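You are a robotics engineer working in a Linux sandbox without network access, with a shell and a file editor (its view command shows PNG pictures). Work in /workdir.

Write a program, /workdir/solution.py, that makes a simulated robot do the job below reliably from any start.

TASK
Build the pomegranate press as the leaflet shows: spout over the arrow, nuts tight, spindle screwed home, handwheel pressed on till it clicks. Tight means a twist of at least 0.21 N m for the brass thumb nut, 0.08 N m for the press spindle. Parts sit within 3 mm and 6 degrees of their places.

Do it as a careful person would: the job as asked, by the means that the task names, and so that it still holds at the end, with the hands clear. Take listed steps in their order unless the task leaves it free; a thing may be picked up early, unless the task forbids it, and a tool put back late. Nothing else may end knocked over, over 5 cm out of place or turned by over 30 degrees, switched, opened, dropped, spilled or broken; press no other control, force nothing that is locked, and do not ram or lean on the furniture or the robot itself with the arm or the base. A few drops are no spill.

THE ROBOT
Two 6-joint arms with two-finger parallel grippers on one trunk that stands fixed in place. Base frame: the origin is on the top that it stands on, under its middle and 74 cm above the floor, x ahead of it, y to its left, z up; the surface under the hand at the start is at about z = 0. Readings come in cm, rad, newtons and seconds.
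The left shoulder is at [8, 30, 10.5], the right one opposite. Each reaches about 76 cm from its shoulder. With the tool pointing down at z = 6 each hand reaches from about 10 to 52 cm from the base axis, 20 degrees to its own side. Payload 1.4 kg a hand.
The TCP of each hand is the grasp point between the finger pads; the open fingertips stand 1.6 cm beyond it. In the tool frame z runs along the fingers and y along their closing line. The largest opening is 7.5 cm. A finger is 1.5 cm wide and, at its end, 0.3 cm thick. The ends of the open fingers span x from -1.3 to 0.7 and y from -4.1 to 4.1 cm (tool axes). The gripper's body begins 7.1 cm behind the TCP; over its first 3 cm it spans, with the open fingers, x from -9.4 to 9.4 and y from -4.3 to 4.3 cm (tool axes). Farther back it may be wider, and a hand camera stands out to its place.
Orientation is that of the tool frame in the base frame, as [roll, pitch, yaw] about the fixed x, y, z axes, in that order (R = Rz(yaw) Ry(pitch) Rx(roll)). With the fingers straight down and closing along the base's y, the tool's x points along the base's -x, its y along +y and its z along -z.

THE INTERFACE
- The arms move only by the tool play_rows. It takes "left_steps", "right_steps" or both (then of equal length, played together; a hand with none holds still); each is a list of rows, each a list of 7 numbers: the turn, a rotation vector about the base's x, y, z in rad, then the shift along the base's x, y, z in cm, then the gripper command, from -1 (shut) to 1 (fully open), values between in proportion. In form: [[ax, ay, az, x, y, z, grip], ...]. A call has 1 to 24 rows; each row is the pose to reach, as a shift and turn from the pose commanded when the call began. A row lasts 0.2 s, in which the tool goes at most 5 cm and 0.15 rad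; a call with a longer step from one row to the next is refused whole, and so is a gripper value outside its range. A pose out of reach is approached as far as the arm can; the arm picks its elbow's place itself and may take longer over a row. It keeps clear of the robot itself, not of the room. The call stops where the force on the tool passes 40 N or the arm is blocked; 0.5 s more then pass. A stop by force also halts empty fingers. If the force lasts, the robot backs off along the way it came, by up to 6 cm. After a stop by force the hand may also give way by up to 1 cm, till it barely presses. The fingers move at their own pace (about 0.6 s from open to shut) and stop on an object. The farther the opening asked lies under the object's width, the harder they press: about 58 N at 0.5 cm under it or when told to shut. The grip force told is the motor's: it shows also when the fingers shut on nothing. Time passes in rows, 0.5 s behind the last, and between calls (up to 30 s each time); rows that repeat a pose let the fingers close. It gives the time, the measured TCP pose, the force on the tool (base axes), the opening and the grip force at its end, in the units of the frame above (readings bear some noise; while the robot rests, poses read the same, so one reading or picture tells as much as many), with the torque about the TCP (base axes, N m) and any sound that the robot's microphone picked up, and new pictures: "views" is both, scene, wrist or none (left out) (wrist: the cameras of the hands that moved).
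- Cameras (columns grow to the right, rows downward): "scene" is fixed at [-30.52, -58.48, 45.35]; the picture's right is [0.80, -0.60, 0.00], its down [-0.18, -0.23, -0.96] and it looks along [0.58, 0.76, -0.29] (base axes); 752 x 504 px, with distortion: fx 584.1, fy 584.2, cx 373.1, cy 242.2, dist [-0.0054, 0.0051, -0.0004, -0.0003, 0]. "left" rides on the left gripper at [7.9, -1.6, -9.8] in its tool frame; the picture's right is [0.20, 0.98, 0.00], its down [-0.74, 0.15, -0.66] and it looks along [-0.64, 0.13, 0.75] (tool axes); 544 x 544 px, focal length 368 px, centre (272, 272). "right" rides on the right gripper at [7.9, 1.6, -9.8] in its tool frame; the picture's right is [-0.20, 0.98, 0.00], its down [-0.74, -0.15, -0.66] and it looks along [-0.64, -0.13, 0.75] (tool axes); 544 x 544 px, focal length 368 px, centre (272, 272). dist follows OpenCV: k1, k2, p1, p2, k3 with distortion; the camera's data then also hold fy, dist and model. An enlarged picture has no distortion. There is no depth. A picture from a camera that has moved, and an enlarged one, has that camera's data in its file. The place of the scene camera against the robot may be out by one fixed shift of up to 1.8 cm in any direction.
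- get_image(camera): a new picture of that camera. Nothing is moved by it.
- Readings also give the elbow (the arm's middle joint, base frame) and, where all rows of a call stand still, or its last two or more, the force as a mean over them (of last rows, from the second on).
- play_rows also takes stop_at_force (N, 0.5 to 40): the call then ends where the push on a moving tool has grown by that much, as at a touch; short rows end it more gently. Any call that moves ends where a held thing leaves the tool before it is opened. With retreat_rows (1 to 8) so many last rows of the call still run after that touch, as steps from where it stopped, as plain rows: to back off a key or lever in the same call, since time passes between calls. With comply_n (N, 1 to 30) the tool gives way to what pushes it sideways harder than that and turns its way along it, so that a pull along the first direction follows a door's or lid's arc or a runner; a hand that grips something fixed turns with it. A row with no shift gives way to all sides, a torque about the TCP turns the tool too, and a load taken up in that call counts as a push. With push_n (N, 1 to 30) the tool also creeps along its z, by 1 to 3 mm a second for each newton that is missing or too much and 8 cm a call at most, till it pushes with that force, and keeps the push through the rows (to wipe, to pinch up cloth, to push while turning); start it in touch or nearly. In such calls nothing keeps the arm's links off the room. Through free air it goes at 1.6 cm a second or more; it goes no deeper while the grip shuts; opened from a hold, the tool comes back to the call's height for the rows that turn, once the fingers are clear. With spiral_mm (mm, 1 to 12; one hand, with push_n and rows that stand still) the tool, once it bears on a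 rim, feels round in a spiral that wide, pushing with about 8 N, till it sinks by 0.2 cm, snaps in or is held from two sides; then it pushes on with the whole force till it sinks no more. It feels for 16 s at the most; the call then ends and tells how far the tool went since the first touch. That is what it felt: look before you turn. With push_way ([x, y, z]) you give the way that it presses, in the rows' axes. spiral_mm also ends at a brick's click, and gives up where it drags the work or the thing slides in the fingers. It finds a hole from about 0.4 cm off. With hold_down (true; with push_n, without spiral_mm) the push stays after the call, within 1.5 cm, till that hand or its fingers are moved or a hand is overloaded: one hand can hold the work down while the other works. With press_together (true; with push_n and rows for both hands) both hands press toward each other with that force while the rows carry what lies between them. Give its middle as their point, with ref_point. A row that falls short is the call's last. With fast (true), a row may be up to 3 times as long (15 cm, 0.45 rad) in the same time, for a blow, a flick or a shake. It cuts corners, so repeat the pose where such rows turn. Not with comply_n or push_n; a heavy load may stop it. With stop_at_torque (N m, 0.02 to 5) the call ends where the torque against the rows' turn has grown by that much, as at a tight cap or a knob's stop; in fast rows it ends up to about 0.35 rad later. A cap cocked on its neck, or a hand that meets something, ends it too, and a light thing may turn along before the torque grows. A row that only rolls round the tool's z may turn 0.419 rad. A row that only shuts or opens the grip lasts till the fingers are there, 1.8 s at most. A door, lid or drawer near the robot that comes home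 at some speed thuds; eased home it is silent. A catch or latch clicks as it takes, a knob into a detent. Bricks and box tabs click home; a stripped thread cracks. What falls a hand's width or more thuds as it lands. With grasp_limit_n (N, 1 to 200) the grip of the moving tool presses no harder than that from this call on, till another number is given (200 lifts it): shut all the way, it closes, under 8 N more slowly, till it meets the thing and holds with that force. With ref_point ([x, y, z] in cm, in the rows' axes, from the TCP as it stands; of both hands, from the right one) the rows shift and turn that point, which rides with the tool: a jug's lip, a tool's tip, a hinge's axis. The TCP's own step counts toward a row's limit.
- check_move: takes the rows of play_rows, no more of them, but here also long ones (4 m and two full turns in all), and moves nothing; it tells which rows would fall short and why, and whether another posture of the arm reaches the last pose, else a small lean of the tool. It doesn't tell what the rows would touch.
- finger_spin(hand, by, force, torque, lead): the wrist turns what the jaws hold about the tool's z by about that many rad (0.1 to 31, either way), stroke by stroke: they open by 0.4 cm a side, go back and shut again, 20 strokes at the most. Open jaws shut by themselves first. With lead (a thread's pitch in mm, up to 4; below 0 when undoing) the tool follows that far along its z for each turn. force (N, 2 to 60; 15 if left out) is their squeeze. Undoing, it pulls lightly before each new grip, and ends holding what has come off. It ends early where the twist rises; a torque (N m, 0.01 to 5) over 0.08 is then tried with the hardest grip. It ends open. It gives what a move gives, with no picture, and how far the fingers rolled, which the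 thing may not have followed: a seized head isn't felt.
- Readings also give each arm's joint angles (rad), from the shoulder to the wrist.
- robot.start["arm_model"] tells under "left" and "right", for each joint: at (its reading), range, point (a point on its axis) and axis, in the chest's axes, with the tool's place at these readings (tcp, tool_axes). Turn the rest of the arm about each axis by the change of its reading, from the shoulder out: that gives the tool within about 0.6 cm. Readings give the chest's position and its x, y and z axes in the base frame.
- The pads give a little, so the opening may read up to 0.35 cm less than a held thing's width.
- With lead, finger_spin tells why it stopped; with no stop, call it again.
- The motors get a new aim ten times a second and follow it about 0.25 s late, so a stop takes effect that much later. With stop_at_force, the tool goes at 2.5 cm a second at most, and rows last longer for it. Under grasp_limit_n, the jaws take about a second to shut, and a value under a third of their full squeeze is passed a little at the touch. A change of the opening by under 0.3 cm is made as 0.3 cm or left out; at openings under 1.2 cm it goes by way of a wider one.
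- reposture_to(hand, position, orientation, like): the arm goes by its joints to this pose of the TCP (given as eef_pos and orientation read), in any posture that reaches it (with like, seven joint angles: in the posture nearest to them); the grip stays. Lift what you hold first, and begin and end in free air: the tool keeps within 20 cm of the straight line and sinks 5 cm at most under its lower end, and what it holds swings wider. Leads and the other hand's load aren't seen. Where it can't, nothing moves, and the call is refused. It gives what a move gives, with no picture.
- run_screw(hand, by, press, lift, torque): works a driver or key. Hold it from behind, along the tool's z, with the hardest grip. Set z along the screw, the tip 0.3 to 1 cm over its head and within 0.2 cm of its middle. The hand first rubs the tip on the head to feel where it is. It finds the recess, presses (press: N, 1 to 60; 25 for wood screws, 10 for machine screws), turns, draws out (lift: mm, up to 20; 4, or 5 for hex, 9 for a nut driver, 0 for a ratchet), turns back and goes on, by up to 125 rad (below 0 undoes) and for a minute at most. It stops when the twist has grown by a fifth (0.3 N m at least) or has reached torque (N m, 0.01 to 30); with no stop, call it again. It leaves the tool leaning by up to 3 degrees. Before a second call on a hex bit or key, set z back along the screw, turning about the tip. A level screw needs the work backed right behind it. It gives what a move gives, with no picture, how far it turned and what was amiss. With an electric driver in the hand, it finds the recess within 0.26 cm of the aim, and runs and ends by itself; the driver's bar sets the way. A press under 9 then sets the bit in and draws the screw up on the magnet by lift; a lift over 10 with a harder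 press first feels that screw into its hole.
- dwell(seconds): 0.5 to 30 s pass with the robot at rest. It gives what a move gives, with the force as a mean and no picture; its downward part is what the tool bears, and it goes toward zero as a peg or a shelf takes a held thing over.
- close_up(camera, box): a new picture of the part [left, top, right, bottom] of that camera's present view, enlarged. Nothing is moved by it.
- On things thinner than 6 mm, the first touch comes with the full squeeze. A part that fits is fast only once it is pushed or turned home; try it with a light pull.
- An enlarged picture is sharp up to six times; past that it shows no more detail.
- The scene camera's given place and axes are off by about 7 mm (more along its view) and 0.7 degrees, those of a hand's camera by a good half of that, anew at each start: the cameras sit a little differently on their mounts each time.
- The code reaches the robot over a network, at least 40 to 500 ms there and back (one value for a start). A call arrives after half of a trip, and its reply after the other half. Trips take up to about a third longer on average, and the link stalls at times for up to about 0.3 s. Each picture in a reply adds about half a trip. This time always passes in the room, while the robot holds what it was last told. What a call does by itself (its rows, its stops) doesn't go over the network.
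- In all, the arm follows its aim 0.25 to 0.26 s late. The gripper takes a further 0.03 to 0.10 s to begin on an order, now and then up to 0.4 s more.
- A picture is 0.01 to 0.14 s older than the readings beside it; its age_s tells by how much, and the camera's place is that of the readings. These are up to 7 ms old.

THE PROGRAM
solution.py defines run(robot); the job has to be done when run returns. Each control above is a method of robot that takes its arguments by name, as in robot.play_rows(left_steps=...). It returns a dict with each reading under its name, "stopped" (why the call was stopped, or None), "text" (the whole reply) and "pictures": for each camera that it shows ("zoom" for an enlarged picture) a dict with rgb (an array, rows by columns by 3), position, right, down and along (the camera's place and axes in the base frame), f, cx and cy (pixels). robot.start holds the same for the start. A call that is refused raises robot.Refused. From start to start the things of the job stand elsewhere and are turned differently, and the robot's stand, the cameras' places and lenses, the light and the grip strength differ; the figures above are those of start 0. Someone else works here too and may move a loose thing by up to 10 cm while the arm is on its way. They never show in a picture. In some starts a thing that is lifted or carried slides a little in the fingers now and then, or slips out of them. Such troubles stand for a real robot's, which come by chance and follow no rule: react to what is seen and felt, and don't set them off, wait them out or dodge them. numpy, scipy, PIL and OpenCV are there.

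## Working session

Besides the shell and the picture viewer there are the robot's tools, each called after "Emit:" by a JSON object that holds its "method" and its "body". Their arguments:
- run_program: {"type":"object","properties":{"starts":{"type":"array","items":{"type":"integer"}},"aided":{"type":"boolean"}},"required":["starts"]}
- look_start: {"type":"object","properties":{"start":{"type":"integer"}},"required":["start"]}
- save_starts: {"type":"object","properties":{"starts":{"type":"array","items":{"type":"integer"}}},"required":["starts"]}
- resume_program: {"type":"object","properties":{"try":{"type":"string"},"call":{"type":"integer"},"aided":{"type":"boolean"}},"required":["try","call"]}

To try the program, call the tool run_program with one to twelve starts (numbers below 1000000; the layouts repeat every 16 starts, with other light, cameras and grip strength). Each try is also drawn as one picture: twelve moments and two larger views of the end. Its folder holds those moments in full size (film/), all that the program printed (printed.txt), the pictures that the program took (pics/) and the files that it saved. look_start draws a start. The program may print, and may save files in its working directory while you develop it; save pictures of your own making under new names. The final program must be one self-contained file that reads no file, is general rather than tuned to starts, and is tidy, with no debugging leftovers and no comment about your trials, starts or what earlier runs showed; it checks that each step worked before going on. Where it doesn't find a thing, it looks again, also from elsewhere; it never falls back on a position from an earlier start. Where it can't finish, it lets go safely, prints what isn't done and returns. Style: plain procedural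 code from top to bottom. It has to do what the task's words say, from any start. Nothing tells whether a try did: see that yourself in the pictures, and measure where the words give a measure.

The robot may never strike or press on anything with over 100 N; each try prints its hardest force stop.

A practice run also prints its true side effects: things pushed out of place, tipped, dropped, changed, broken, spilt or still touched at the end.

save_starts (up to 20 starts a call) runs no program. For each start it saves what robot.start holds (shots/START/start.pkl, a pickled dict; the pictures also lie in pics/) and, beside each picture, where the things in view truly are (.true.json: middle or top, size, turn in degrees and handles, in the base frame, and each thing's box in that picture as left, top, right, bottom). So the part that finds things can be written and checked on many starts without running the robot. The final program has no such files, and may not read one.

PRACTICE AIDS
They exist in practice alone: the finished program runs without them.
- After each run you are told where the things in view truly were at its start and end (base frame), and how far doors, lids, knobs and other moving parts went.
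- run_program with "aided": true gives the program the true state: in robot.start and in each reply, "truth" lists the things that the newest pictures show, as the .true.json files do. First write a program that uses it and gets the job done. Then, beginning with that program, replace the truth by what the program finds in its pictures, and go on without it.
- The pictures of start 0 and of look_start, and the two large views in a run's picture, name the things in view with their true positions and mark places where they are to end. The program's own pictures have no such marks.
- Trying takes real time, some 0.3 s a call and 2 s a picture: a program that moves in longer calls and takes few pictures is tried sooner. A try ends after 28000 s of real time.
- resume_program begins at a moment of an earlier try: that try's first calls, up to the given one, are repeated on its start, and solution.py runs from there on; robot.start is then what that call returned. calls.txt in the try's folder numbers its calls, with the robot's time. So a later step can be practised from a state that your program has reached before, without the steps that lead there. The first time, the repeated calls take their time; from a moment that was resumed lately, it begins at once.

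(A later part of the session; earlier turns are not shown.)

```bash
cd /workdir; cat src/4_*
```

```text
# ---------------------------------------------------------------- edges in pictures

def project(shot, points):
    """Pixels of points that are given in the camera's frame."""
    return points[..., :2] * (shot["f"] / points[..., 2:].clip(1)) + shot["centre"]


def edge_geometry(shot, view, edges):
    """Pixels and normals of edge samples, and how the pixels move with a twist of the model."""
    points = carry(view, edges[:, :3])
    depth = points[:, 2:].clip(1)
    rates = (view[:2, :3] - (points[:, :2] / depth)[:, :, None] * view[2, :3]) * (shot["f"] / depth)[:, :, None]
    normals = unit(np.einsum("nij,nj->ni", rates, edges[:, 3:6]))[:, ::-1] * [1, -1]
    return project(shot, points), normals, np.concatenate([np.cross(edges[:, None, :3], rates), rates], 2)


def edge_maps(shot, blur):
    """For twelve directions, how surely an edge runs near each pixel; a low middle value where nothing is seen."""
    maps = shot["maps"]
    if not maps:
        level = cv2.blur(shot["image"][..., :1], (7, 7))[..., None] + 25
        across, down = (cv2.Sobel(shot["image"], -1, *order, scale=0.125) / level for order in ((1, 0), (0, 1)))
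        xx, yy, xy = (across * across).sum(2), (down * down).sum(2), (across * down).sum(2)
        power = np.array([(xx - yy) * float(np.cos(angle)) + xy * float(2 * np.sin(angle)) - (xx + yy) / 2
                          for angle in np.arange(12) * np.pi / 6]).clip(0)
        maps["raw"] = power / (power + 0.025 ** 2) * shot["open"]
    if blur not in maps:
        kernel = cv2.getStructuringElement(cv2.MORPH_ELLIPSE, (blur | 1, blur | 1))
        maps[blur] = np.array([np.where(shot["open"], cv2.GaussianBlur(cv2.dilate(one, kernel), (0, 0), blur / 2), 0.3)
                               for one in maps["raw"]])
    return maps[blur]


def edge_score(shot, pixels, normals, weights, blur):
    """How well each set of pixels lies on edges with these normals."""
    maps = edge_maps(shot, blur)
    bins = np.rint(np.arctan2(normals[:, 1], normals[:, 0]) * 12 / np.pi).astype(np.int32) % 12
    pixels = (pixels + 0.5).astype(np.int32).clip(0, len(maps[0]) - 1)
    return maps.ravel()[(bins * len(maps[0]) + pixels[..., 1]) * len(maps[0]) + pixels[..., 0]] @ (weights / weights.sum())


def nearest_edges(shot, pixels, normals, reach):
    """How far along each normal the nearest clear edge lies, and its contrast."""
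    ways = np.arange(-reach - 1, reach + 1.01, 0.5)
    line = pixels[:, None] + ways[:, None] * normals[:, None]
    colours = sum(cv2.remap(shot["image"], (line + aside * normals[:, None, ::-1] * [1, -1]).astype(np.float32), None,
                            cv2.INTER_LINEAR, borderMode=cv2.BORDER_REPLICATE) for aside in (-1.5, 0, 1.5)) / 3
    slope = norm(colours[:, 2:] - colours[:, :-2], axis=2) / (colours[..., 0].mean(1, keepdims=True) + 25)
    before, middle, after = slope[:, :-2], slope[:, 1:-1], slope[:, 2:]
    peaks = middle * ((middle >= before) & (middle > after))
    best = np.arange(len(pixels)), np.argmax(np.sqrt(peaks) * np.exp(-0.5 * np.square(ways[2:-2] / (0.6 * reach))), 1)
    bend = np.minimum(before[best] - 2 * middle[best] + after[best], -1e-6)
    return ways[2:-2][best[1]] + 0.25 * ((before[best] - after[best]) / bend).clip(-1, 1), peaks[best]


def search_pose(shot, view, edges, root):
    """Tries many twists of a model (root times unit normal numbers) and narrows down on the best one."""
    edges = edges[np.linspace(0, len(edges) - 1, min(len(edges), 160)).astype(int)]
    pixels, normals, motion = edge_geometry(shot, view, edges)
    _, sizes, ways = np.linalg.svd((motion @ root).reshape(-1, 6) / np.sqrt(len(edges)), full_matrices=False)
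    if sizes[0] < 1.0:
        return np.zeros(6)
    sizes, ways, random = sizes[sizes > 0.25], ways[sizes > 0.25], WORLD["random"]
    motion = (motion @ root @ ways.T).reshape(-1, len(sizes)).astype(np.float32)
    tries = random.normal(0, 1.2, (int(np.clip(100 * sizes[0] * sizes[:3].mean(), 500, 5000)), len(sizes)))
    for blur in [blur for blur in (8, 8, 4, 4, 2, 2, 1, 1) if blur <= max(2, 1.5 * sizes[0])]:
        moved = pixels.astype(np.float32) + (tries.astype(np.float32) @ motion.T).reshape(len(tries), -1, 2)
        scores = edge_score(shot, moved, normals, edges[:, 6], blur) - 0.005 * np.square(tries).sum(1)
        best = tries[np.argsort(-scores)[:max(12, len(tries) // 40)]]
        tries = np.vstack([best, best.repeat(20, 0) + random.normal(0, np.minimum(0.6 * blur / sizes, 0.7), (20 * len(best), len(sizes)))])
    return tries[0] @ ways


def match(shot, view, cov, edges_from):
    """Fits a model's edges to a picture.

    view carries the model into the camera's frame and cov is the covariance of
    that pose.  Gives the twist found, the edges' information on it, the share
    of the edges that were there, and their number; None if too little is in view.
    """
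    edges = edges_from(view)
    if edges[:, 6].sum() < 10:
        return None
    values, vectors = np.linalg.eigh(cov)
    root = vectors * np.sqrt(values.clip(0))
    guess = search_pose(shot, view, edges, root)
    for stage, reach in enumerate((3.5, 3, 2, 2, 2)):
        moved = view @ twist(root @ guess)
        edges = edges_from(moved) if stage == 0 and guess.any() else edges
        if edges[:, 6].sum() < 10:
            return None
        pixels, normals, motion = edge_geometry(shot, moved, edges)
        offsets, contrast = nearest_edges(shot, pixels, normals, reach)
        rates = np.einsum("ni,nij->nj", normals, motion)
        weights = edges[:, 6] * np.square((contrast / 0.06).clip(0, 1) / (1 + np.square(offsets / (0.35 * reach)))) / 0.6 ** 2
        information = rates.T * weights @ rates
        pull = rates.T @ (weights * offsets) + information @ root @ guess
        guess = np.linalg.solve(np.eye(6) + root.T @ information @ root, root.T @ pull)
    there = (contrast / 0.035).clip(0, 1) ** 2 * (np.abs(offsets) < 1.0)
    return dict(twist=root @ guess, information=information, pull=pull, surprise=norm(guess), pixels=pixels,
                share=there @ edges[:, 6] / edges[:, 6].sum(), count=edges[:, 6].sum(), there=there)


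# ---------------------------------------------------------------- the filter

def camera_of(shot):
    return tool_at(shot["side"], shot["joints"]) @ ARMS[shot["side"]]["mount"]


def fade_wobble(side, kept):
    """Keeps only a share of what is known of a hand's wobble."""
    arm, own = ARMS[side], slice(ARMS[side]["first"] + 6, ARMS[side]["first"] + 12)
    arm["wobble"] = arm["wobble"] * kept
    WORLD["cov"][own] *= kept
    WORLD["cov"][:, own] *= kept
    WORLD["cov"][own, own] += np.diag((1 - kept ** 2) * WOBBLE ** 2)


def take_shot(side):
    """Takes a picture with a hand's camera.  The hand's wobble fades with the way gone since the last one."""
    arm, picture = ARMS[side], WORLD["robot"].get_image(camera=side)["pictures"][side]
    place = shift(*(picture["position"] - arm["origin"]))
    place[:3, :3] = Rotation.from_matrix(np.transpose([picture[key] for key in ("right", "down", "along")])).as_matrix()
    joints = inverse(side, place @ inv(MOUNT[side]))
    arm["joints"] = joints if joint_room(joints) > -0.5 else arm["joints"]
    fade_wobble(side, np.exp(-(norm(arm["joints"] - arm["seen_at"]) / 0.8) ** 1.5 - 0.04))
    arm["seen_at"] = arm["joints"]
    colours = cv2.GaussianBlur(picture["rgb"].astype(np.float32), (0, 0), 0.7)
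    shot = dict(side=side, joints=arm["joints"], opening=arm["opening"], f=picture["f"], maps={}, colours=colours,
                centre=np.array([picture["cx"], picture["cy"]]) - 0.5, open=np.ones(colours.shape[:2], bool),
                image=cv2.transform(colours, np.array([[1 / 3, 1 / 3, 1 / 3], [2, -2, 0], [0, 1.5, -1.5]])))
    if arm["opening"] > 7.4 and not arm["load"] and arm.setdefault("finger_fits", 0) < 6:
        fit_fingers(shot)
    grid = np.stack(np.meshgrid(*[np.arange(1.5, len(colours), 4)] * 2), -1).reshape(-1, 2)
    rays = carry(arm["mount"], np.c_[(grid - shot["centre"]) / shot["f"], np.ones(len(grid))] * 30)
    covered = hidden_by_hand(arm["opening"], arm["mount"][:3, 3], rays).reshape(len(colours) // 4, -1).repeat(4, 0).repeat(4, 1)
    shot.update(open=np.pad(~covered[2:-2, 2:-2], 2), maps={}, grey=np.log(np.median(colours[covered], 0) + 5))
    for thing in THINGS:
        if not thing["hand"] and thing["kind"] not in ("base", "room"):
            loosen(thing, spread_of(thing["pose"], 0, 0.1, 0.01, 0))
    return shot


def hand_rates(side, joints):
    """The tool's twist in its own frame for each of the filter's unknowns."""
    arm, rates = ARMS[side], np.zeros((6, len(WORLD["cov"])))
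    rates[:, arm["first"]:arm["first"] + 12] = np.c_[tool_jacobian(side, joints + arm["offsets"]), np.eye(6)]
    return rates


def view_rates(shot, thing):
    """A thing's twist against the camera for each of the filter's unknowns."""
    side, pose = shot["side"], pose_of(thing)
    rates = own_rates(thing["first"]) - adjoint(inv(pose) @ camera_of(shot)) @ own_rates(ARMS[side]["first"] + 12)
    rates -= adjoint(inv(pose) @ tool_at(side, shot["joints"])) @ hand_rates(side, shot["joints"])
    if thing["hand"]:
        rates += adjoint(inv(thing["pose"])) @ hand_rates(thing["hand"], ARMS[thing["hand"]]["joints"])
    return rates


def update(rates, information, pull, blur=0.015):
    """Takes a measurement of a twist into the filter; blur (cm) stands for what the models miss."""
    damping = inv(np.eye(6) + information @ np.diag(np.repeat([blur / 10, blur], 3) ** 2))
    information, pull, cov = damping @ information, damping @ pull, WORLD["cov"]
    gain = cov @ rates.T @ inv(np.eye(6) + information @ rates @ cov @ rates.T)
    change, cov = gain @ pull, cov - gain @ information @ rates @ cov
    WORLD["cov"] = (cov + cov.T) / 2
    for arm in ARMS.values():
        offsets, wobble, mount = change[arm["first"]:arm["first"] + 18].reshape(3, 6)
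        arm.update(offsets=arm["offsets"] + offsets, wobble=arm["wobble"] + wobble, mount=arm["mount"] @ twist(mount))
    for thing in THINGS:
        thing["pose"] = thing["pose"] @ twist(change[thing["first"]:thing["first"] + 6])


def fit_fingers(shot):
    """Finds the camera's place on the hand from the outline of the open fingers."""
    arm, edges = ARMS[shot["side"]], finger_edges()
    rates = -adjoint(arm["mount"]) @ own_rates(arm["first"] + 12)
    fit = match(shot, inv(arm["mount"]), rates @ WORLD["cov"] @ rates.T, lambda view: edges)
    note("fingers", shot["side"], fit["share"], fit["surprise"])  #DBG
    if fit["share"] > 0.7:
        update(rates, fit["information"], fit["pull"])
        arm["finger_fits"] += 1


def seen_by(shot, points, skip=None):
    """Which points (camera frame) lie in the picture with no finger and no known thing before them."""
    camera, pixels = camera_of(shot), project(shot, points)
    seen = (pixels > 4).all(1) & (pixels < len(shot["image"]) - 5).all(1) & (points[:, 2] > 3)
    mount = ARMS[shot["side"]]["mount"]
    seen[seen] = ~hidden_by_hand(shot["opening"], mount[:3, 3], carry(mount, points[seen]))
    for other in THINGS:
        if other is not skip and not other["lost"] and seen.any():
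            frame, kind = inv(pose_of(other)) @ camera, KINDS[other["kind"]]
            middle = carry(inv(frame), kind["middle"][None])[0]
            if other["kind"] == "room" or norm(np.cross(unit(points[seen]), middle), axis=1).min() < kind["radius"] + 0.2:
                seen[seen] = ~hidden_by(kind["solids"], frame[:3, 3], carry(frame, points[seen]), 0.08)
    return seen


def edges_in_view(shot, kind, view, skip=None):
    middle = carry(view, KINDS[kind]["middle"][None])[0]
    if np.abs(middle[:2]).max() > 0.75 * middle[2] + 1.3 * KINDS[kind]["radius"]:
        return np.zeros((0, 7))
    step = min(5.5 * norm(middle) / shot["f"], KINDS[kind]["radius"] / 7)
    edges = model_edges(KINDS[kind]["solids"], inv(view)[:3, 3], step)
    return edges[seen_by(shot, carry(view, edges[:, :3]), skip)]


def tints(shot, points):
    """The colours at points (camera frame), judged against the grey of the gripper."""
    columns, rows = np.moveaxis(np.rint(project(shot, points)).astype(int).clip(0, len(shot["colours"]) - 1), -1, 0)
    red, green, blue = np.moveaxis(np.log(shot["colours"][rows, columns] + 5) - shot["grey"], -1, 0)
    return np.stack([red - green, green - blue, green], -1), shot["open"][rows, columns]


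def has_colour(kind, colours):
    low, high = np.transpose(KINDS[kind]["colour"])
    return ((colours > low) & (colours < high)).all(-1)


def colour_fits(shot, kind, view, skip=None):
    """Whether a model's pixels have its colour."""
    points = carry(view, KINDS[kind]["skin"])
    points = points[seen_by(shot, points - 0.7 * unit(points), skip)]
    WORLD["colour"] = np.median(tints(shot, points)[0], 0) if len(points) else None  #DBG
    return len(points) > 0 and has_colour(kind, np.median(tints(shot, points)[0], 0))


def fit_thing(shot, thing, extra=0):
    """Fits one thing and, if it is there, takes it into the filter.  None if it is out of view.

    extra is a covariance by which it may have moved unseen.
    """
    rates, view = view_rates(shot, thing), inv(camera_of(shot)) @ pose_of(thing)
    free = np.array([1, 1, KINDS[thing["kind"]]["folds"] != ROUND, 1, 1, 1])
    cov = rates @ WORLD["cov"] @ rates.T + extra * np.outer(free, free)
    fit = match(shot, view, cov, lambda view: edges_in_view(shot, thing["kind"], view, thing))
    if fit is None:
        return None
    there = fit["share"] > KINDS[thing["kind"]]["share"] + 3 / fit["count"] and fit["surprise"] < 5.5
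    if there and np.trace(cov[3:, 3:]) > 0.5:
        there = colour_fits(shot, thing["kind"], view @ twist(fit["twist"]), thing)
    shot.setdefault("fits", []).append((thing["kind"], there, fit))  #DBG
    if there:
        loosen(thing, extra * np.ones((6, 6)))
        update(rates, fit["information"], fit["pull"])
    if there or fit["count"] > 30:
        thing["misses"] = 0 if there else thing.get("misses", 0) + 1
    return there


def observe(side, focus=None, extra=0):
    """Takes a picture and fits all that it shows, the surest things first.

    The shot tells whether the thing in focus, which may have moved by extra, was there.
    """
    shot = take_shot(side)
    others = [thing for thing in THINGS if thing is not focus and not thing["lost"] and thing["kind"] != "room"
              and thing["hand"] in (None, side)]
    for thing in sorted(others, key=lambda thing: (thing["kind"] != "base", -KINDS[thing["kind"]]["radius"])):
        fit_thing(shot, thing)
    shot["there"] = focus and fit_thing(shot, focus, extra)
    show(shot)  #DBG
    return shot


# ---------------------------------------------------------------- finding things

def candidates(shot, kind, rest, around, within):
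    """Poses in which a kind of thing, resting in this way, would explain edges of the picture; the best first."""
    camera, model, found = inv(camera_of(shot)), KINDS[kind], [np.zeros((0, 5))]
    folds = model["folds"] if abs(rest[2, 2]) > 0.99 else 1
    cells = np.stack(np.meshgrid(np.arange(-10, 75, 9.0), np.arange(-65, 110, 9.0), 0.0), -1).reshape(-1, 3)
    local = carry(camera, cells + [0, 0, model["middle"][2] / 2])
    cells = cells[(np.abs(local[:, :2]).max(1) < 0.74 * local[:, 2] + 4) & (local[:, 1] < 0.45 * local[:, 2] + 4)
                  & (norm(local, axis=1) < 62) & (norm(cells[:, :2] - around[:2], axis=1) < within + 6)]
    from_above = model_edges(model["solids"], inv(rest) @ [0.01, 0.02, 60, 1] @ np.eye(4, 3), model["radius"] / 6)
    for cell in cells:
        pixel = norm(carry(camera, cell[None])) / shot["f"]
        blur = 8 if model["radius"] / pixel > 45 else 4
        ways = np.arange(-4.5, 4.5, 0.85 * blur * pixel)
        moves = np.stack(np.meshgrid(ways, ways, 0.0), -1).reshape(-1, 3)
        steps = (moves @ camera[:3, :3].T).astype(np.float32)
        turns = 1 if folds == ROUND or kind == "pan" else int(2 * np.pi / folds * model["radius"] / pixel / (1.5 * blur)) + 1
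        yaws, scores = np.arange(turns) * 2 * np.pi / folds / turns, []
        for view in camera @ shift(*cell) @ turn(2, yaws) @ rest:
            edges = model_edges(model["solids"], inv(view)[:3, 3], model["radius"] / 6) if turns == 1 else from_above
            points, normals = carry(view, edges[:, :3]).astype(np.float32), edge_geometry(shot, view, edges)[1]
            scores.append(edge_score(shot, project(shot, points + steps[:, None]), normals, edges[:, 6], blur))
        found.append(np.c_[cell + moves, np.max(scores, 0), yaws[np.argmax(scores, 0)]][np.max(scores, 0) > 0.4])
    found, poses, skin = np.vstack(found), [], model["skin"][::len(model["skin"]) // 30 + 1]
    colours, seen = tints(shot, carry(camera @ shift(*found[:, :3].T) @ turn(2, found[:, 4]) @ rest, skin))
    found[:, 3] += 0.4 * ((has_colour(kind, colours) & seen).sum(1) / (seen.sum(1) + 1)).clip(max=0.6)
    while len(found) and len(poses) < 40:
        x, y, _, _, yaw = found[np.argmax(found[:, 3])]
        poses.append(shift(x, y) @ turn(2, yaw) @ rest)
        found = found[norm(found[:, :2] - [x, y], axis=1) > 1.3]
    return poses


def could_lie(kind, pose):
    """Whether a thing in this pose would rest on something, and not inside the robot or a known thing."""
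    balls = KINDS[kind]["balls"]
    centres = carry(pose, balls[:, :3])[:, None]
    gaps = np.min([gaps_to(solids, at, centres, np.zeros(1)) for solids, at in obstacles()], 0)
    return (gaps - balls[:, 3] < -0.35).mean() < 0.12 and (np.minimum(gaps, centres[:, 0, 2]) - balls[:, 3]).min() < 0.45


def turned_round(shot, kind, pose):
    """Other turns in which a part would look much the same; for the pan, the one in which its spout shows."""
    if kind != "pan":
        angles = np.array([-15, 0, 15] if kind == "floor" else [180]) * DEG
        return shift(*pose[:3, 3]) @ turn(2, angles) @ shift(*-pose[:3, 3]) @ pose
    poses, scores = pose @ turn(2, np.arange(0, 360, 2) * DEG), []
    for view in inv(camera_of(shot)) @ poses:
        edges = model_edges(KINDS[kind]["solids"], inv(view)[:3, 3], 0.3)
        edges = edges[norm(edges[:, :2], axis=1) > 7.2]
        colours = tints(shot, carry(view, np.array([[0, -7.8, 1], [0, -8.4, 1], [0, -9, 1]])))[0]
        scores.append(len(edges) > 10 and edge_score(shot, *edge_geometry(shot, view, edges)[:2], edges[:, 6], 2)
                      + 0.2 * has_colour(kind, colours).mean())
    note("spout", max(scores), np.sort(scores)[-10])  #DBG
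    return [poses[np.argmax(scores)]] if max(scores) > 0.72 else []


def try_pose(shot, thing, pose):
    """Fits a thing near a guessed pose.  Gives the merit of the fit, the pose found and the fit."""
    kind, model = thing["kind"], KINDS[thing["kind"]]
    set_pose(thing, pose, spread_of(pose, 1.5 if abs(pose[2, 2]) < 0.99 else 0, 30, 5, model["perch"]))
    thing["lost"] = True
    rates, view = view_rates(shot, thing), inv(camera_of(shot)) @ pose
    cov = rates @ WORLD["cov"] @ rates.T
    drift = np.vstack([np.cross(np.eye(3), model["middle"]), np.eye(3)])
    sight = np.cross(unit(inv(view)[:3, 3] - model["middle"]), drift).T
    pinned = np.vstack([sight / 0.4, np.r_[pose[2, :3], 0, 0, 0] * model["radius"] / 0.6])
    cov = cov - cov @ pinned.T @ inv(np.eye(4) + pinned @ cov @ pinned.T) @ pinned @ cov
    fit = match(shot, view, cov, lambda view: edges_in_view(shot, kind, view))
    if not fit or not colour_fits(shot, kind, view @ twist(fit["twist"])) or not could_lie(kind, pose @ twist(fit["twist"])):
        return 0, pose, fit
    whole = model_edges(model["solids"], inv(view)[:3, 3], min(5.5 * norm(view[:3, 3]) / shot["f"], model["radius"] / 7))
    merit = fit["share"] - 0.4 * max(0, 0.8 - fit["count"] / whole[:, 6].sum()) - 2 / fit["count"] - 0.003 * fit["surprise"] ** 2
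    CANDS.append((len(LOG), kind, pose @ twist(fit["twist"]), merit, fit["share"], fit["count"], WORLD["colour"]))  #DBG
    return merit, pose, fit


def detect(shot, thing, rests, around=np.zeros(2), within=200):
    """Looks for a lost thing in a picture; tells whether it is found."""
    kind, camera, tried = thing["kind"], inv(camera_of(shot)), [(0, None, None)]
    for rest in rests:
        poses = [pose for pose in candidates(shot, kind, rest, around, within) if colour_fits(shot, kind, camera @ pose)
                 and not any(name == kind and norm(place - middle_of(kind, pose)) < 2.5 for name, place in WORLD["decoys"])]
        tried += [try_pose(shot, thing, pose) for pose in poses[:4]]
    merit, pose, fit = max(tried, key=lambda one: one[0])
    if merit > 0.4 and KINDS[kind]["folds"] in (1, 8):
        tried = [try_pose(shot, thing, other) for other in turned_round(shot, kind, pose @ twist(fit["twist"]))]
        merit, pose, fit = max(tried + [(merit * (kind != "pan"), pose, fit)], key=lambda one: one[0])
    note("detect", kind, merit, pose is not None and pose[:3, 3]) if merit > 0.5 else None  #DBG
    if merit < KINDS[kind]["share"] + 0.13:
        return False
    set_pose(thing, pose, spread_of(pose, 1.5 if abs(pose[2, 2]) < 0.99 else 0, 30, 5, KINDS[kind]["perch"]))
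    update(view_rates(shot, thing), fit["information"], fit["pull"])
    shot.setdefault("fits", []).append((kind, True, fit))  #DBG
    show(shot)  #DBG
    return True
```

```bash
cd /workdir; cat src/6_*; cat dev/hooks.py dev/e7.py dev/e8.py dev/mk.py dev/off.py dev/ed.py; cat tmp/s8.py
```

```text
# ---------------------------------------------------------------- the survey

PARTS = ["full rack", "bar", "pan", "floor", "hoop", "full block", "plunger", "wheel", "nut", "nut", "spindle"]


def rests_of(kind, dropped=False):
    """The ways in which a kind of thing may lie, on the table or on top of other things."""
    rests = KINDS[kind]["rests"] if dropped or kind == "nut" else [KINDS[kind]["rests"][kind == "spindle"]]
    heights = (0, 1.75, 4.0, 4.3, 6.05) if dropped else (0, 1.75) if kind in ("nut", "spindle") else (0,)
    return [shift(z=height) @ rest for height in heights for rest in rests]


def close_looks(thing, distance, slants=(10, 25, 0)):
    """Brings a camera to one view after another of where a thing is thought to be, and yields its hand."""
    place, avoid = middle_of(thing["kind"], thing["pose"]), np.zeros(3)
    place[2] = min(place[2], thing["pose"][2, 3] + 4)
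    shape = moved_by(KINDS[thing["kind"]]["solids"], thing["pose"])
    for slant in slants:
        WORLD["keep_out"] += shape
        try:
            side = look_at(place, distance + 1.2 * KINDS[thing["kind"]]["radius"], slant, avoid)
        finally:
            del WORLD["keep_out"][-len(shape):]
        if side:
            avoid = unit((tool_at(side) @ MOUNT[side])[:3, 3] - place)
            yield side


def inspect(thing, rests, within=4.0):
    """Finds a thing afresh from near by, about where it was thought to be; tells whether it is there."""
    place, before = middle_of(thing["kind"], thing["pose"]), thing["pose"]
    for side in close_looks(thing, 19 + within):
        thing["lost"] = True
        if detect(observe(side), thing, rests, place, within):
            return True
        thing["pose"] = before
    thing["lost"] = True
    return False


def search(things, places, distance, slant=0.0, dropped=False):
    """Looks at one place after another till all the lost things are found; a find counts after a second look."""
    WORLD["decoys"] = []
    for place in places:
        if not any(thing["lost"] for thing in things):
            break
        side = look_at(np.r_[place[:2], 0.0], distance, slant)
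        shot = side and observe(side)
        for thing in [thing for thing in things
                      if shot and thing["lost"] and detect(shot, thing, rests_of(thing["kind"], dropped))]:
            place = middle_of(thing["kind"], thing["pose"])
            if not inspect(thing, rests_of(thing["kind"], dropped)):
                WORLD["decoys"].append((thing["kind"], place))
    return not any(thing["lost"] for thing in things)


def missing(kind):
    thing = add_thing(kind, np.eye(4), np.zeros((6, 6)))
    thing["lost"] = True
    return thing


def round_the_base(across, ahead):
    """Places on the table in rows before and behind the base, as one winding way."""
    places = [(x, y, 0) for k, y in enumerate(ahead) for x in across[::1 - 2 * (k % 2)]]
    return [place for place in carry(things_of("base")[0]["pose"], np.array(places, float))
            if min(norm(place[:2] - [6, 30 * sign]) for sign in SIDES.values()) > 10]


def find_base():
    """Finds the base and turns its frame so that -y is its front, where the arrow is."""
    base = missing("base")
    WORLD["keep_out"] = [slab(45, 130, 1, -5, 20, at=shift(50)), slab(10, 130, 1, -5, 30, at=shift(68))]
    if not search([base], [(x, y) for x in (35, 22, 48) for y in (25, 5, 50, -15, -40)], 44):
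        raise Trouble("the base of the press is not to be found")
    if base["pose"][0, 1] < 0:
        tie(base, base["pose"] @ turn(2, np.pi), adjoint(turn(2, np.pi)) @ own_rates(base["first"]))
    attach(base, "room", np.eye(4), (0, 0, 0, 0))
    WORLD["keep_out"] = [slab(45, 130, 1, -5, 10, at=shift(50))]
    return base


def survey():
    """Lifts the hands and finds all the parts."""
    for side, sign in SIDES.items():
        take_shot(side)
        glide(side, pointing(36, 29.5 * sign, 29, 0, 32), 3.0)
        resync(side)
    base = find_base()
    parts = [missing(kind) for kind in PARTS]
    search(parts, round_the_base((22, -26), (16,)) + round_the_base((-24, 26), (-10,)), 42)
    for ahead, slant in (((24, 8, -12), 0), ((30, 16, 2, -14), 20)):
        search(parts, round_the_base((38, 24, 8, -10, -24, -38), ahead), 32, slant)
    for holder, part, places, spreads in (("rack", "stave", RACK_PLACES, (1, 1, 0.06, 0.03)),
                                          ("block", "washer", BLOCK_PLACES, (0.5, 0, 0.1, 0.03))):
        for thing in things_of("full " + holder):
            thing["kind"] = holder
            for place in places:
                attach(thing, part, place, spreads)
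    WORLD["keep_out"] = []
    return base
import pickle, time, traceback, copy
LOG = []
USUAL = ('taken', 't', 'stopped', 'text', 'pictures', 'truth')
NOTES = []
CANDS = []
def note(*a):
    with np.printoptions(precision=2, suppress=True, linewidth=200):
        NOTES.append('%d: ' % (len(LOG) + OFFSET[0]) + ' '.join(('%.2f' % x if isinstance(x, (float, np.floating)) else str(x)) for x in a))
class Spy:
    def __init__(s, robot): s.r = robot; s.start = robot.start; s.Refused = robot.Refused
    def __getattr__(s, name):
        def f(**kw):
            r = getattr(s.r, name)(**kw)
            LOG.append(dict(name=name, kw=kw, r={k: (v if k != 'pictures' else {a: {c: d for c, d in b.items() if c != 'rgb'} for a, b in v.items()}) for k, v in r.items() if k != 'text' or r.get('stopped') or 'out of reach' in v}))
            if r.get('stopped'): note('STOP', name, r['stopped'])
            for k in r:
                if k not in USUAL and not k.startswith(('left_', 'right_', 'chest')) and 'allow a turn' not in k: note('SAYS', k, r[k])
            return r
        return f
def hooked(inner):
    def run(robot):
        t0 = time.process_time()
        try: inner(Spy(robot))
        except Exception: print(traceback.format_exc()[-300:]); NOTES.append(traceback.format_exc()); dump('crash')
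        print('calls', len(LOG), 'cpu %.0f' % (time.process_time() - t0))
        pickle.dump(dict(log=LOG, offset=OFFSET[0], start={k: (v if k != 'pictures' else {a: {c: d for c, d in b.items() if c != 'rgb'} for a, b in v.items()}) for k, v in robot.start.items()}), open('log.pkl', 'wb'))
        open('notes.txt', 'w').write('\n'.join(NOTES) + '\n')
    return run
SHOW = dict(on=True, dir='.')
def show(shot, name=None):
    note('fits', ' '.join('%s%s:%.2f/%d/%.1f' % ('' if t else '!', k[:5], f['share'], f['count'], f['surprise']) for k, t, f in shot.get('fits', [])))
    if not SHOW['on']: return
    im = cv2.resize(shot['colours'].clip(0, 255).astype(np.uint8)[..., ::-1], None, fx=1.5, fy=1.5, interpolation=cv2.INTER_CUBIC)
    for k, t, f in shot.get('fits', []):
        for (u, v), g in zip(f['pixels'], f['there']):
            cv2.circle(im, (int(((u + .5) * 1.5 - .5) * 16), int(((v + .5) * 1.5 - .5) * 16)), 14, ((0, 255, 0) if t else (0, 255, 255)) if g > 0.5 else ((255, 160, 0) if t else (255, 0, 255)), -1, cv2.LINE_AA, 4)
    cv2.imwrite('%s/v%04d.jpg' % (SHOW['dir'], len(LOG) + OFFSET[0]), im, [cv2.IMWRITE_JPEG_QUALITY, 88])
NAME={'juice pan':'pan','basket floor':'floor','oak stave':'stave','basket hoop':'hoop','pressing plunger':'plunger','crossbar':'bar','washer':'washer','brass thumb nut':'nut','press spindle':'spindle','handwheel':'wheel','parts board':'block','stave block':'rack','press base':'base'}
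def truth(*kinds):
    for e in LOG[::-1]:
        if e['r'].get('truth'):
            note('TRUTH', '; '.join('%s %s y%s t%s'%(NAME.get(t['name'],t['name']),t.get('centre'),t.get('yaw'),t.get('tilt')) for t in e['r'].get('truth') or [] if NAME.get(t['name']) in kinds)); return
def dump(tag=''):
    import os
    name='state%04d.pkl'%(len(LOG)+OFFSET[0]); note('DUMP',name,tag)
    pickle.dump(dict(THINGS=THINGS, ARMS={s:{k:v for k,v in a.items() if k!='views'} for s,a in ARMS.items()}, WORLD={k:v for k,v in WORLD.items() if k!='robot'}, tag=tag), open(name,'wb'))
OFFSET=[0]
def restore(robot, blob, call):
    import base64, zlib
    d=pickle.loads(zlib.decompress(base64.b64decode(blob))); OFFSET[0]=call
    THINGS[:]=d['THINGS']; ARMS.update(d['ARMS']); WORLD.update(d['WORLD'],robot=robot)
def listing():
    note('THINGS','; '.join('%s%s %.1f %.1f %.1f a%.0f%s'%('LOST ' if t['lost'] else '',t['kind'],*middle_of(t['kind'],pose_of(t)),np.degrees(np.arctan2(t['pose'][1,0],t['pose'][0,0])),' L' if t['pose'][2,2]<0.9 else '') for t in THINGS if t['kind'] not in('stave','washer','room')), 'pics', sum(e['name']=='get_image' for e in LOG))
def true_near(thing):
    for e in LOG[::-1]:
        if isinstance(e, dict) and e['r'].get('truth'):
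            p=middle_of(thing['kind'],pose_of(thing)); ts=[t for t in e['r']['truth'] if NAME.get(t['name'])==thing['kind']]
            if not ts: return ''
            t=min(ts,key=lambda t: norm(p-t['centre'])); return 'T%s y%s t%s'%(t['centre'],t.get('yaw'),t.get('tilt'))
    return ''
def resume(robot):
    import base64, zlib
    def miss(blob):
        d=pickle.loads(zlib.decompress(base64.b64decode(blob))); s=robot.start
        if 'left_eef_pos' in s: return sum(norm(forward(k,d['ARMS'][k]['joints'])[:3,3]-s[k+'_eef_pos']) for k in SIDES)
        return min(norm((forward(k,d['ARMS'][k]['joints'])@MOUNT[k])[:3,3]+d['ARMS'][k]['origin']-p['position']) for k,p in s['pictures'].items() if k in SIDES)
    blob,call=min(RESUME,key=lambda r:miss(r[0])); restore(robot,blob,call); note('resumed',call,miss(blob)); return call
def vacant(kind, anchor, places): return [p for p in places if not any(t['placed'] and norm(error_of(t, anchor['pose'] @ p)[3:]) < 1 for t in things_of(kind))]
def last(side): r=[e['r'] for e in LOG if 'left_force' in e['r']][-1]; return 'F%s M%s w%s'%(r[side+'_force'],r[side+'_ft_torque'],r[side+'_gripper_width'])
def run(robot):
    if RESUME: restore(robot, *RESUME)
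    else:
        begin(robot)
        try: survey()
        finally: listing(); dump('survey')
    base, pan, floor, hoop, plunger, bar = (things_of(k)[0] for k in ('base', 'pan', 'floor', 'hoop', 'plunger', 'bar'))
    persist(set_in, pan, base, shift(z=4))
    persist(set_in, floor, pan, shift(z=0.3))
    def vacant(kind, anchor, places): return [p for p in places if not any(t['placed'] and norm(error_of(t, anchor['pose'] @ p)[3:]) < 1 for t in things_of(kind))]
    for slot in vacant('stave', floor, filling_order('stave', floor, [s @ shift(z=0.45) for s in SLOTS])):
        persist(set_in, handiest('stave', floor['pose'] @ slot), floor, slot)
    persist(set_in, hoop, floor, shift(z=6.5))
    persist(set_in, plunger, floor, shift(z=1.75))
    persist(set_in, bar, base, shift(z=16))
    for post in vacant('washer', base, [p @ shift(z=17.57) for p in POSTS]): persist(set_in, handiest('washer', base['pose'] @ post), base, post)
def spiral(side, **kw):
    r = send_rows(side, [ARMS[side]['command']] * 2, push_way=[0, 0, -1], **kw)
    note('spiral', kw, r['t'], last(side), true_near(ARMS[side]['load'])); note(r['text'][:0], [l for l in r['text'].splitlines() if not l.startswith(('left_','right_','chest','t:','truth'))][:4])
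def arc(side, thing, anchor, offset, grasp, a0, a1, z0, z1, step=0.135, **kw):
    n = int(abs(a1 - a0) / step) + 1
    k = np.linspace(0, 1, n + 1)[1:]
    tools = anchor['pose'] @ offset @ shift(z=z0 + (z1 - z0) * k) @ turn(2, a0 + (a1 - a0) * k) @ grasp
    return play(side, joints_for(side, tools), **kw)
def run(robot):
    call = resume(robot)
    base, bar = things_of('base')[0], things_of('bar')[0]
    persist(set_in, bar, base, shift(z=16))
    for n, post in enumerate(vacant('washer', base, [p @ shift(z=17.57) for p in POSTS])):
        thing = handiest('washer', base['pose'] @ post)
        side, offset = bring(thing, base, post)
        for d in ([(0.3, 0), (-0.3, 0), (0, 0.3), (0, -0.3), (0, 0)] if n == 0 else [(0, 0)]):
            line_up(side, base, shift(z=2.3) @ offset @ shift(*d), 0.07)
            spiral(side, push_n=3, spiral_mm=6)
            e = error_of(thing, base['pose'] @ offset); note('after', d, e[:3] / DEG, e[3:])
            if d != (0, 0):
                glide(side, shift(z=3.0 - e[5]) @ tool_at(side), 0.6, touch=True); resync(side); loosen(thing, slip(thing, 1)); watch_load(side)
        release(side, base, offset)
        in_place(side, thing, base, offset); thing['placed'] = True; dump('washer')
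    for post in [p @ shift(z=17.82) for p in POSTS][:1]:
        thing = handiest('nut', base['pose'] @ post)
        side, offset = bring(thing, base, post)
        dump('over')
        h = sink(side, base, shift(z=1.8) @ offset, 0.3) + 1.8
        spiral(side, push_n=3, spiral_mm=5)
        e = error_of(thing, base['pose'] @ offset); note('after', e[:3] / DEG, e[3:]); h = e[5]
        watch_load(side); e = error_of(thing, base['pose'] @ offset); note('after', e[:3] / DEG, e[3:]); h = e[5]
        grasp = inv(thing['pose'])
        costs = grasp_costs(side, thing, base['pose'] @ offset, held_grasp(thing), 2.0)
        span = min(longest_arcs(costs)[0, 0], 12) * 15 * DEG; note('span', span / DEG)
        for k in range(45):
            dz = 0.15 * span / 2 / np.pi
            r = arc(side, thing, base, offset, grasp, 0, -span, h - 0.25, h - 0.25 - dz, stop_at_torque=0.25)
            e = error_of(thing, base['pose'] @ offset); note('stroke', k, r['t'], e[3:], true_near(thing), last(side)); h -= dz
            a = untwist(inv(base['pose'] @ offset) @ pose_of(thing))[2]
            if r['stopped']: note('at', a / DEG); dump('stopped')
            set_grip(side, 4.0)
            if r['stopped']: resync(side)
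            arc(side, thing, base, offset, grasp, a, 0, h, h)
            note('back', true_near(thing), last(side))
            if k % 3 == 0:
                loosen(thing, slip(thing, 2)); observe(side, thing); e = error_of(thing, base['pose'] @ offset); note('seen', e[:3] / DEG, e[3:], h); h = e[5]
                thing['pose'] = inv(grasp)
            set_grip(side, 0, grasp_limit_n=20)
            if k in (2, 20, 26): dump('stroke')
            if h < 0.3 and r['stopped']: break
"""mk.py dev|final|EXPERIMENT [run call]...: concatenates src/*.py (+dev hooks, +saved states) into solution.py"""
import sys,glob,base64,zlib
text=''.join(open(f).read() for f in sorted(glob.glob('/workdir/src/[0-9]*.py')))
if sys.argv[1]=='final':
    text=''.join(l for l in text.splitlines(True) if '#DBG' not in l)
else:
    text+='\n'+open('/workdir/dev/hooks.py').read()+'\n'
    text+='RESUME=%r\n'%[(base64.b64encode(zlib.compress(open('/workdir/runs/%s/state%04d.pkl'%(r,int(c)),'rb').read())).decode(),int(c)) for r,c in zip(sys.argv[2::2],sys.argv[3::2])]
    if sys.argv[1]!='dev': text+=open(sys.argv[1]).read()
    text+='\nrun = hooked(run)\n'
open('/workdir/solution.py','w').write(text); compile(text,'solution.py','exec'); print(len(text.splitlines()),'lines')
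"""offline: load the source, hooks and a saved state"""
import pickle,glob,sys,os,time,numpy as np,base64,zlib
exec(compile(''.join(open(f).read() for f in sorted(glob.glob('/workdir/src/[0-9]*.py')))+open('/workdir/dev/hooks.py').read(),'all','exec'))
np.set_printoptions(precision=2,suppress=True,linewidth=200)
def load(run,call):
    restore(None,base64.b64encode(zlib.compress(open('/workdir/runs/%s/state%04d.pkl'%(run,call),'rb').read())),call)
class Fake:
    """kinematic stand-in: the arm goes where it is told, pictures confirm everything"""
    Refused=RuntimeError
    def __init__(s): s.T={k:ARMS[k]['command'].copy() for k in SIDES}; s.w={k:ARMS[k]['opening'] for k in SIDES}; s.n=0; s.stop=0
    def reply(s):
        r=dict(stopped=None,text=''); LOG.append(dict(name='play',r={}))
        for k,T in s.T.items():
            r[k+'_eef_pos']=T[:3,3].copy(); r[k+'_orientation']=Rotation.from_matrix(T[:3,:3]).as_euler('xyz'); r[k+'_gripper_width']=s.w[k]; r[k+'_joint angles']=np.zeros(7)
            r[k+'_force']=r[k+'_ft_torque']=np.zeros(3)
        return r
    def play_rows(s,**kw):
        for k in SIDES:
            if k+'_steps' in kw:
                a=kw[k+'_steps'][-1]; s.n+=len(kw[k+'_steps']); T=s.T[k].copy(); T[:3,:3]=Rotation.from_rotvec(a[:3]).as_matrix()@T[:3,:3]; T[:3,3]+=a[3:6]; s.T[k]=T; s.w[k]=max((a[6]+1)*3.75,s.stop)
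        return s.reply()
    def reposture_to(s,**kw): return s.reply()
def fake():
    global observe,grip,learn_lead,fit_thing
    F=WORLD['robot']=Fake(); observe=lambda *a,**k: dict(there=True); learn_lead=lambda *a: None; fit_thing=lambda *a: True
    for a in ARMS.values(): a['lead']=np.zeros((6,2))
    real=grip
    def grip(side,thing,grasp): F.stop=grasp[1]; real(side,thing,grasp)
    real_release=release
    def rel(*a): F.stop=0; real_release(*a)
    globals()['release']=rel
    return F
def shot_at(run,call):
    """lets the next get_image return the picture of that call of a run; gives its camera"""
    from PIL import Image
    d=pickle.load(open(f'/workdir/runs/{run}/log.pkl','rb')); log=d['log']; off=d.get('offset',0)
    files=[f for f in sorted(glob.glob(f'/workdir/runs/{run}/pics/*.png')) if not os.path.basename(f).startswith('000_')]
    shots=[i for i,e in enumerate(log) if e['r'].get('pictures')]; files=dict(zip(shots[::-1],files[::-1]))
    i=call-1-off; r=log[i]['r']; k=list(r['pictures'])[0]
    for e in log[:i][::-1]:
        if 'left_eef_pos' in e['r']: take_readings(e['r']); break
    class R:
        def get_image(s,camera): return dict(pictures={camera:dict(r['pictures'][k],rgb=np.array(Image.open(files[i]).convert('RGB')))})
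    WORLD['robot']=R(); OFFSET[0]=call; LOG[:]=[]; SHOW['dir']='/workdir/tmp'
    return k
def sub(f,a,b,n=1):
    f='/workdir/src/'+[g for g in sorted(__import__('os').listdir('/workdir/src')) if g.startswith(str(f))][0]
    s=open(f).read(); assert s.count(a)>=1,(f,a); open(f,'w').write(s.replace(a,b) if n==0 else s.replace(a,b,n))
def between(f,a,b,new):
    f='/workdir/src/'+[g for g in sorted(__import__('os').listdir('/workdir/src')) if g.startswith(str(f))][0]
    s=open(f).read(); i=s.index(a); j=s.index(b,i) if b else len(s); open(f,'w').write(s[:i]+new+s[j:])
exec(open('/workdir/dev/off.py').read())
exec(open('/workdir/dev/e8.py').read())
resume=lambda r:0; dump=lambda *a:0; spiral=lambda *a,**k:0; last=lambda s:''
for R,c in (('017_start32',493),('017_start34',689)):
    load(R,c); F=fake(); NOTES[:]=[]
    old=F.reply; F.reply=lambda: dict(old(),t=0)
    try: run(F)
    except Exception: print(traceback.format_exc()[-700:])
    print('\n'.join(n for n in NOTES if any(k in n for k in('plan','span','TROUBLE','sink','stroke 1 '))))
    exec(open('/workdir/dev/off.py').read()); exec(open('/workdir/dev/e8.py').read()); resume=lambda r:0; dump=lambda *a:0; spiral=lambda *a,**k:0; last=lambda s:''
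```

```bash
cd /workdir; ls runs/018_start32 | grep -v jpg | head -30; head -5 runs/018_start32/calls.txt; tail -3 runs/018_start32/calls.txt; awk -F: '$1>=622 && $1<=690' runs/018_start32/notes.txt | grep -v settle | cut -c1-260
```

```text
calls.txt
film
film.png
log.pkl
notes.txt
pics
printed.txt
solution.py
state0529.pkl
state0590.pkl
state0622.pkl
state0649.pkl
state0665.pkl
state0710.pkl
1 0.1 s get_image
2 2.9 s play_rows
3 3.8 s reposture_to
4 4.0 s get_image
5 6.7 s play_rows
712 1339.0 s reposture_to
713 1342.2 s play_rows
714 1345.2 s play_rows
622: fits base:0.94/115/1.7 bar:0.93/131/1.7 rack:0.96/23/1.2 block:0.81/69/0.6 pan:0.92/43/0.3 floor:0.83/30/0.5 hoop:0.87/78/0.5 plung:0.95/66/3.0 stave:1.00/12/1.7 stave:1.00/12/0.3 stave:0.90/13/0.6 spind:0.72/56/0.4 nut:0.94/85/0.5 washe:0.78/52/1.4
622: RESULT washer [ 0.   -0.99 -0.  ] [-0.04  0.01  0.18] T[29.9, 18.8, 17.8] y-82.0 t0 
622: DUMP state0622.pkl washer
622: plan nut 0 3.94 0.73 grasp [ 0.   -0.52  0.   -0.45  0.    1.78] False
626: fits rack:0.86/101/2.9 nut:0.92/85/1.6
628: fits rack:0.95/100/1.4 nut:0.89/85/0.9
632: fits rack:0.95/107/2.1 nut:0.92/88/1.5
633: before grip [ 0.   -0.   -0.   -0.11 -0.   -0.  ]
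636: fits rack:0.95/104/1.3 nut:0.85/59/1.1
636: in hand [ 0.    0.   -0.   -0.18  0.   -0.03] 2.63
640: fits base:0.89/29/1.4 bar:0.97/99/1.9 wheel:0.87/67/2.4 washe:0.71/51/0.8 nut:0.90/58/0.7
642: fits base:0.90/28/1.3 bar:0.99/98/1.5 wheel:0.88/67/0.5 washe:0.75/52/0.6 nut:0.88/58/0.3
642: line up [-0.08  0.52  0.  ] [-0.05  0.06 -0.16] T[29.9, 37.2, 22.1] y137.0 t0
647: fits base:1.00/25/2.4 bar:0.99/105/3.0 wheel:0.90/67/1.9 washe:0.74/52/0.8 nut:0.97/58/0.3
647: line up [0.46 0.16 0.  ] [ 0.04  0.12 -0.05] T[29.9, 37.3, 20.9] y137.0 t0
649: fits base:1.00/26/0.3 bar:1.00/108/1.8 wheel:0.93/67/0.6 washe:0.83/52/0.4 nut:0.95/58/0.4
649: line up [ 0.13  0.19 -0.  ] [-0.02 -0.01 -0.04] T[30.0, 37.2, 20.9] y136.0 t1
649: DUMP state0649.pkl over
650: sink 0.30 [-0.25 -0.24  0.  ] [-0.04  0.04 -0.17] T[29.9, 37.2, 20.4] y136.0 t1 F[1.9, -0.1, 2.1] M[-0.03, 0.06, -0.04] w2.62
651: SAYS the left tool went since the first touch [0.0, -0.02, -0.13]
651: spiral {'push_n': 3, 'spiral_mm': 5} 1159.50 F[0.4, 3.1, 7.6] M[-0.16, 0.1, 0.02] w2.53 T[30.0, 37.2, 19.6] y127.0 t0
651:  ["left joints allow a turn about the tool's z of: [3.316, -1.047]", 'the left tool went since the first touch: [0.0, -0.02, -0.13]']
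651: after [ 0.23 -6.23 -0.  ] [-0.07 -0.1   0.74]
652: fits base:1.00/27/1.0 bar:0.99/151/3.5 wheel:1.00/34/2.6 washe:0.82/48/1.4 !nut:0.31/55/0.3
652: after [ 0.39  0.03 -0.  ] [ 0.03 -0.    0.87]
652: span 105.00
653: stroke 0 1165.60 [ 0.22 -0.25  0.71] T[30.0, 37.2, 19.6] y23.0 t0 F[-3.5, 4.0, 9.6] M[-0.61, 0.35, 0.14] w2.6
655: back T[30.0, 37.2, 19.6] y111.0 t0 F[-0.6, 2.2, 1.4] M[0.02, -0.07, -0.04] w4.0
656: fits base:0.85/39/0.5 bar:0.90/174/4.6 hoop:0.81/24/1.5 wheel:1.00/11/1.2 washe:0.80/10/1.7 !nut:0.48/90/3.9
656: seen [-0.67  3.25 -0.  ] [-1.19 -0.57 -0.11] 0.83
658: stroke 1 1179.40 [ 0.85  1.64 -0.23] T[30.0, 37.2, 19.6] y7.0 t0 F[-7.8, 4.7, 10.4] M[-0.07, -0.18, 0.16] w2.1
660: back T[30.0, 37.2, 19.6] y18.0 t0 F[-10.5, -0.1, 3.1] M[-0.12, -0.19, -0.2] w3.93
662: stroke 2 1192.60 [-2.    1.34 -1.69] T[30.0, 37.2, 19.6] y23.0 t0 F[-5.0, 2.7, 6.1] M[-0.01, -0.16, 0.04] w0.0
664: back T[30.0, 37.2, 19.6] y15.0 t0 F[-11.1, -4.4, 5.3] M[-0.24, -0.3, -0.37] w3.98
665: DUMP state0665.pkl stroke
666: stroke 3 1205.10 [-2.43  1.08 -1.69] T[30.0, 37.2, 19.6] y15.0 t0 F[-6.2, -2.1, 3.7] M[0.06, -0.03, 0.11] w0.0
668: back T[30.0, 37.2, 19.6] y8.0 t0 F[-8.8, -4.5, 8.6] M[-0.28, -0.28, -0.38] w3.98
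669: fits base:0.77/102/5.0 bar:0.70/126/3.8 pan:0.97/24/1.9 hoop:0.68/88/1.9 plung:0.78/82/2.2 stave:0.80/16/1.0 !stave:0.75/12/0.2 stave:1.00/16/1.2 stave:1.00/12/1.8 !washe:0.28/53/0.7 !nut:0.25/88/0.7
669: seen [ 1.69 15.22 -0.  ] [-6.62  0.84 -1.59] -0.24
671: stroke 4 1218.80 [-2.14  1.8  -2.25] T[30.0, 37.2, 19.6] y8.0 t0 F[-9.7, 0.8, 9.0] M[0.05, -0.23, 0.08] w0.0
673: back T[30.0, 37.2, 19.6] y13.0 t0 F[-14.6, -8.1, 13.6] M[-0.13, -0.53, -0.45] w3.98
675: stroke 5 1231.20 [-2.38  1.78 -2.58] T[30.0, 37.2, 19.6] y13.0 t0 F[-8.9, 1.2, 7.1] M[0.03, -0.23, 0.11] w0.0
677: back T[30.0, 37.2, 19.6] y-6.0 t0 F[-14.5, -8.5, 9.6] M[-0.09, -0.55, -0.38] w3.98
679: stroke 6 1243.30 [-2.43  1.86 -2.72] T[30.0, 37.2, 19.6] y-6.0 t0 F[-9.7, 0.6, 6.7] M[0.01, -0.36, 0.08] w0.0
681: back T[30.0, 37.2, 19.6] y-3.0 t0 F[-14.5, -7.1, 10.0] M[-0.14, -0.55, -0.43] w3.98
682: fits base:0.73/97/1.1 bar:0.66/137/2.7 pan:0.96/39/1.1 floor:0.95/21/0.9 hoop:0.66/110/0.4 plung:0.78/85/1.9 stave:0.94/16/1.0 stave:0.92/12/1.4 stave:0.93/18/0.6 stave:0.98/16/0.3 !washe:0.25/53/0.6 !nut:0.17/88/2.6
682: seen [ 1.68 17.04  0.  ] [-7.41  0.62 -2.39] -1.72
684: stroke 7 1256.70 [-2.3   2.05 -3.06] T[30.0, 37.2, 19.6] y17.0 t0 F[-9.2, 3.7, 12.3] M[-0.1, -0.35, -0.01] w0.0
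686: back T[30.0, 37.2, 19.6] y20.0 t0 F[-13.8, -9.3, 17.1] M[-0.02, -0.69, -0.4] w3.98
688: stroke 8 1269.50 [-2.4   2.12 -3.31] T[30.0, 37.2, 19.6] y23.0 t0 F[-9.5, 0.1, 6.4] M[-0.02, -0.33, 0.09] w0.0
690: back T[30.0, 37.2, 19.6] y-17.0 t0 F[-15.2, -9.1, 13.0] M[-0.15, -0.72, -0.5] w3.98
```

```bash
cd /workdir; ls; ls shots | head -30; cat runs/018_start32/printed.txt | tail -20; ls start0/pics
```

```text
__pycache__
dev
pics
runs
shots
solution.py
src
start0
tmp
0
1
10
11
12
13
14
15
2
3
4
5
6
7
8
9
calls 221 cpu 21
000_left.json
000_left.png
000_right.json
000_right.png
000_scene.json
000_scene.png
```

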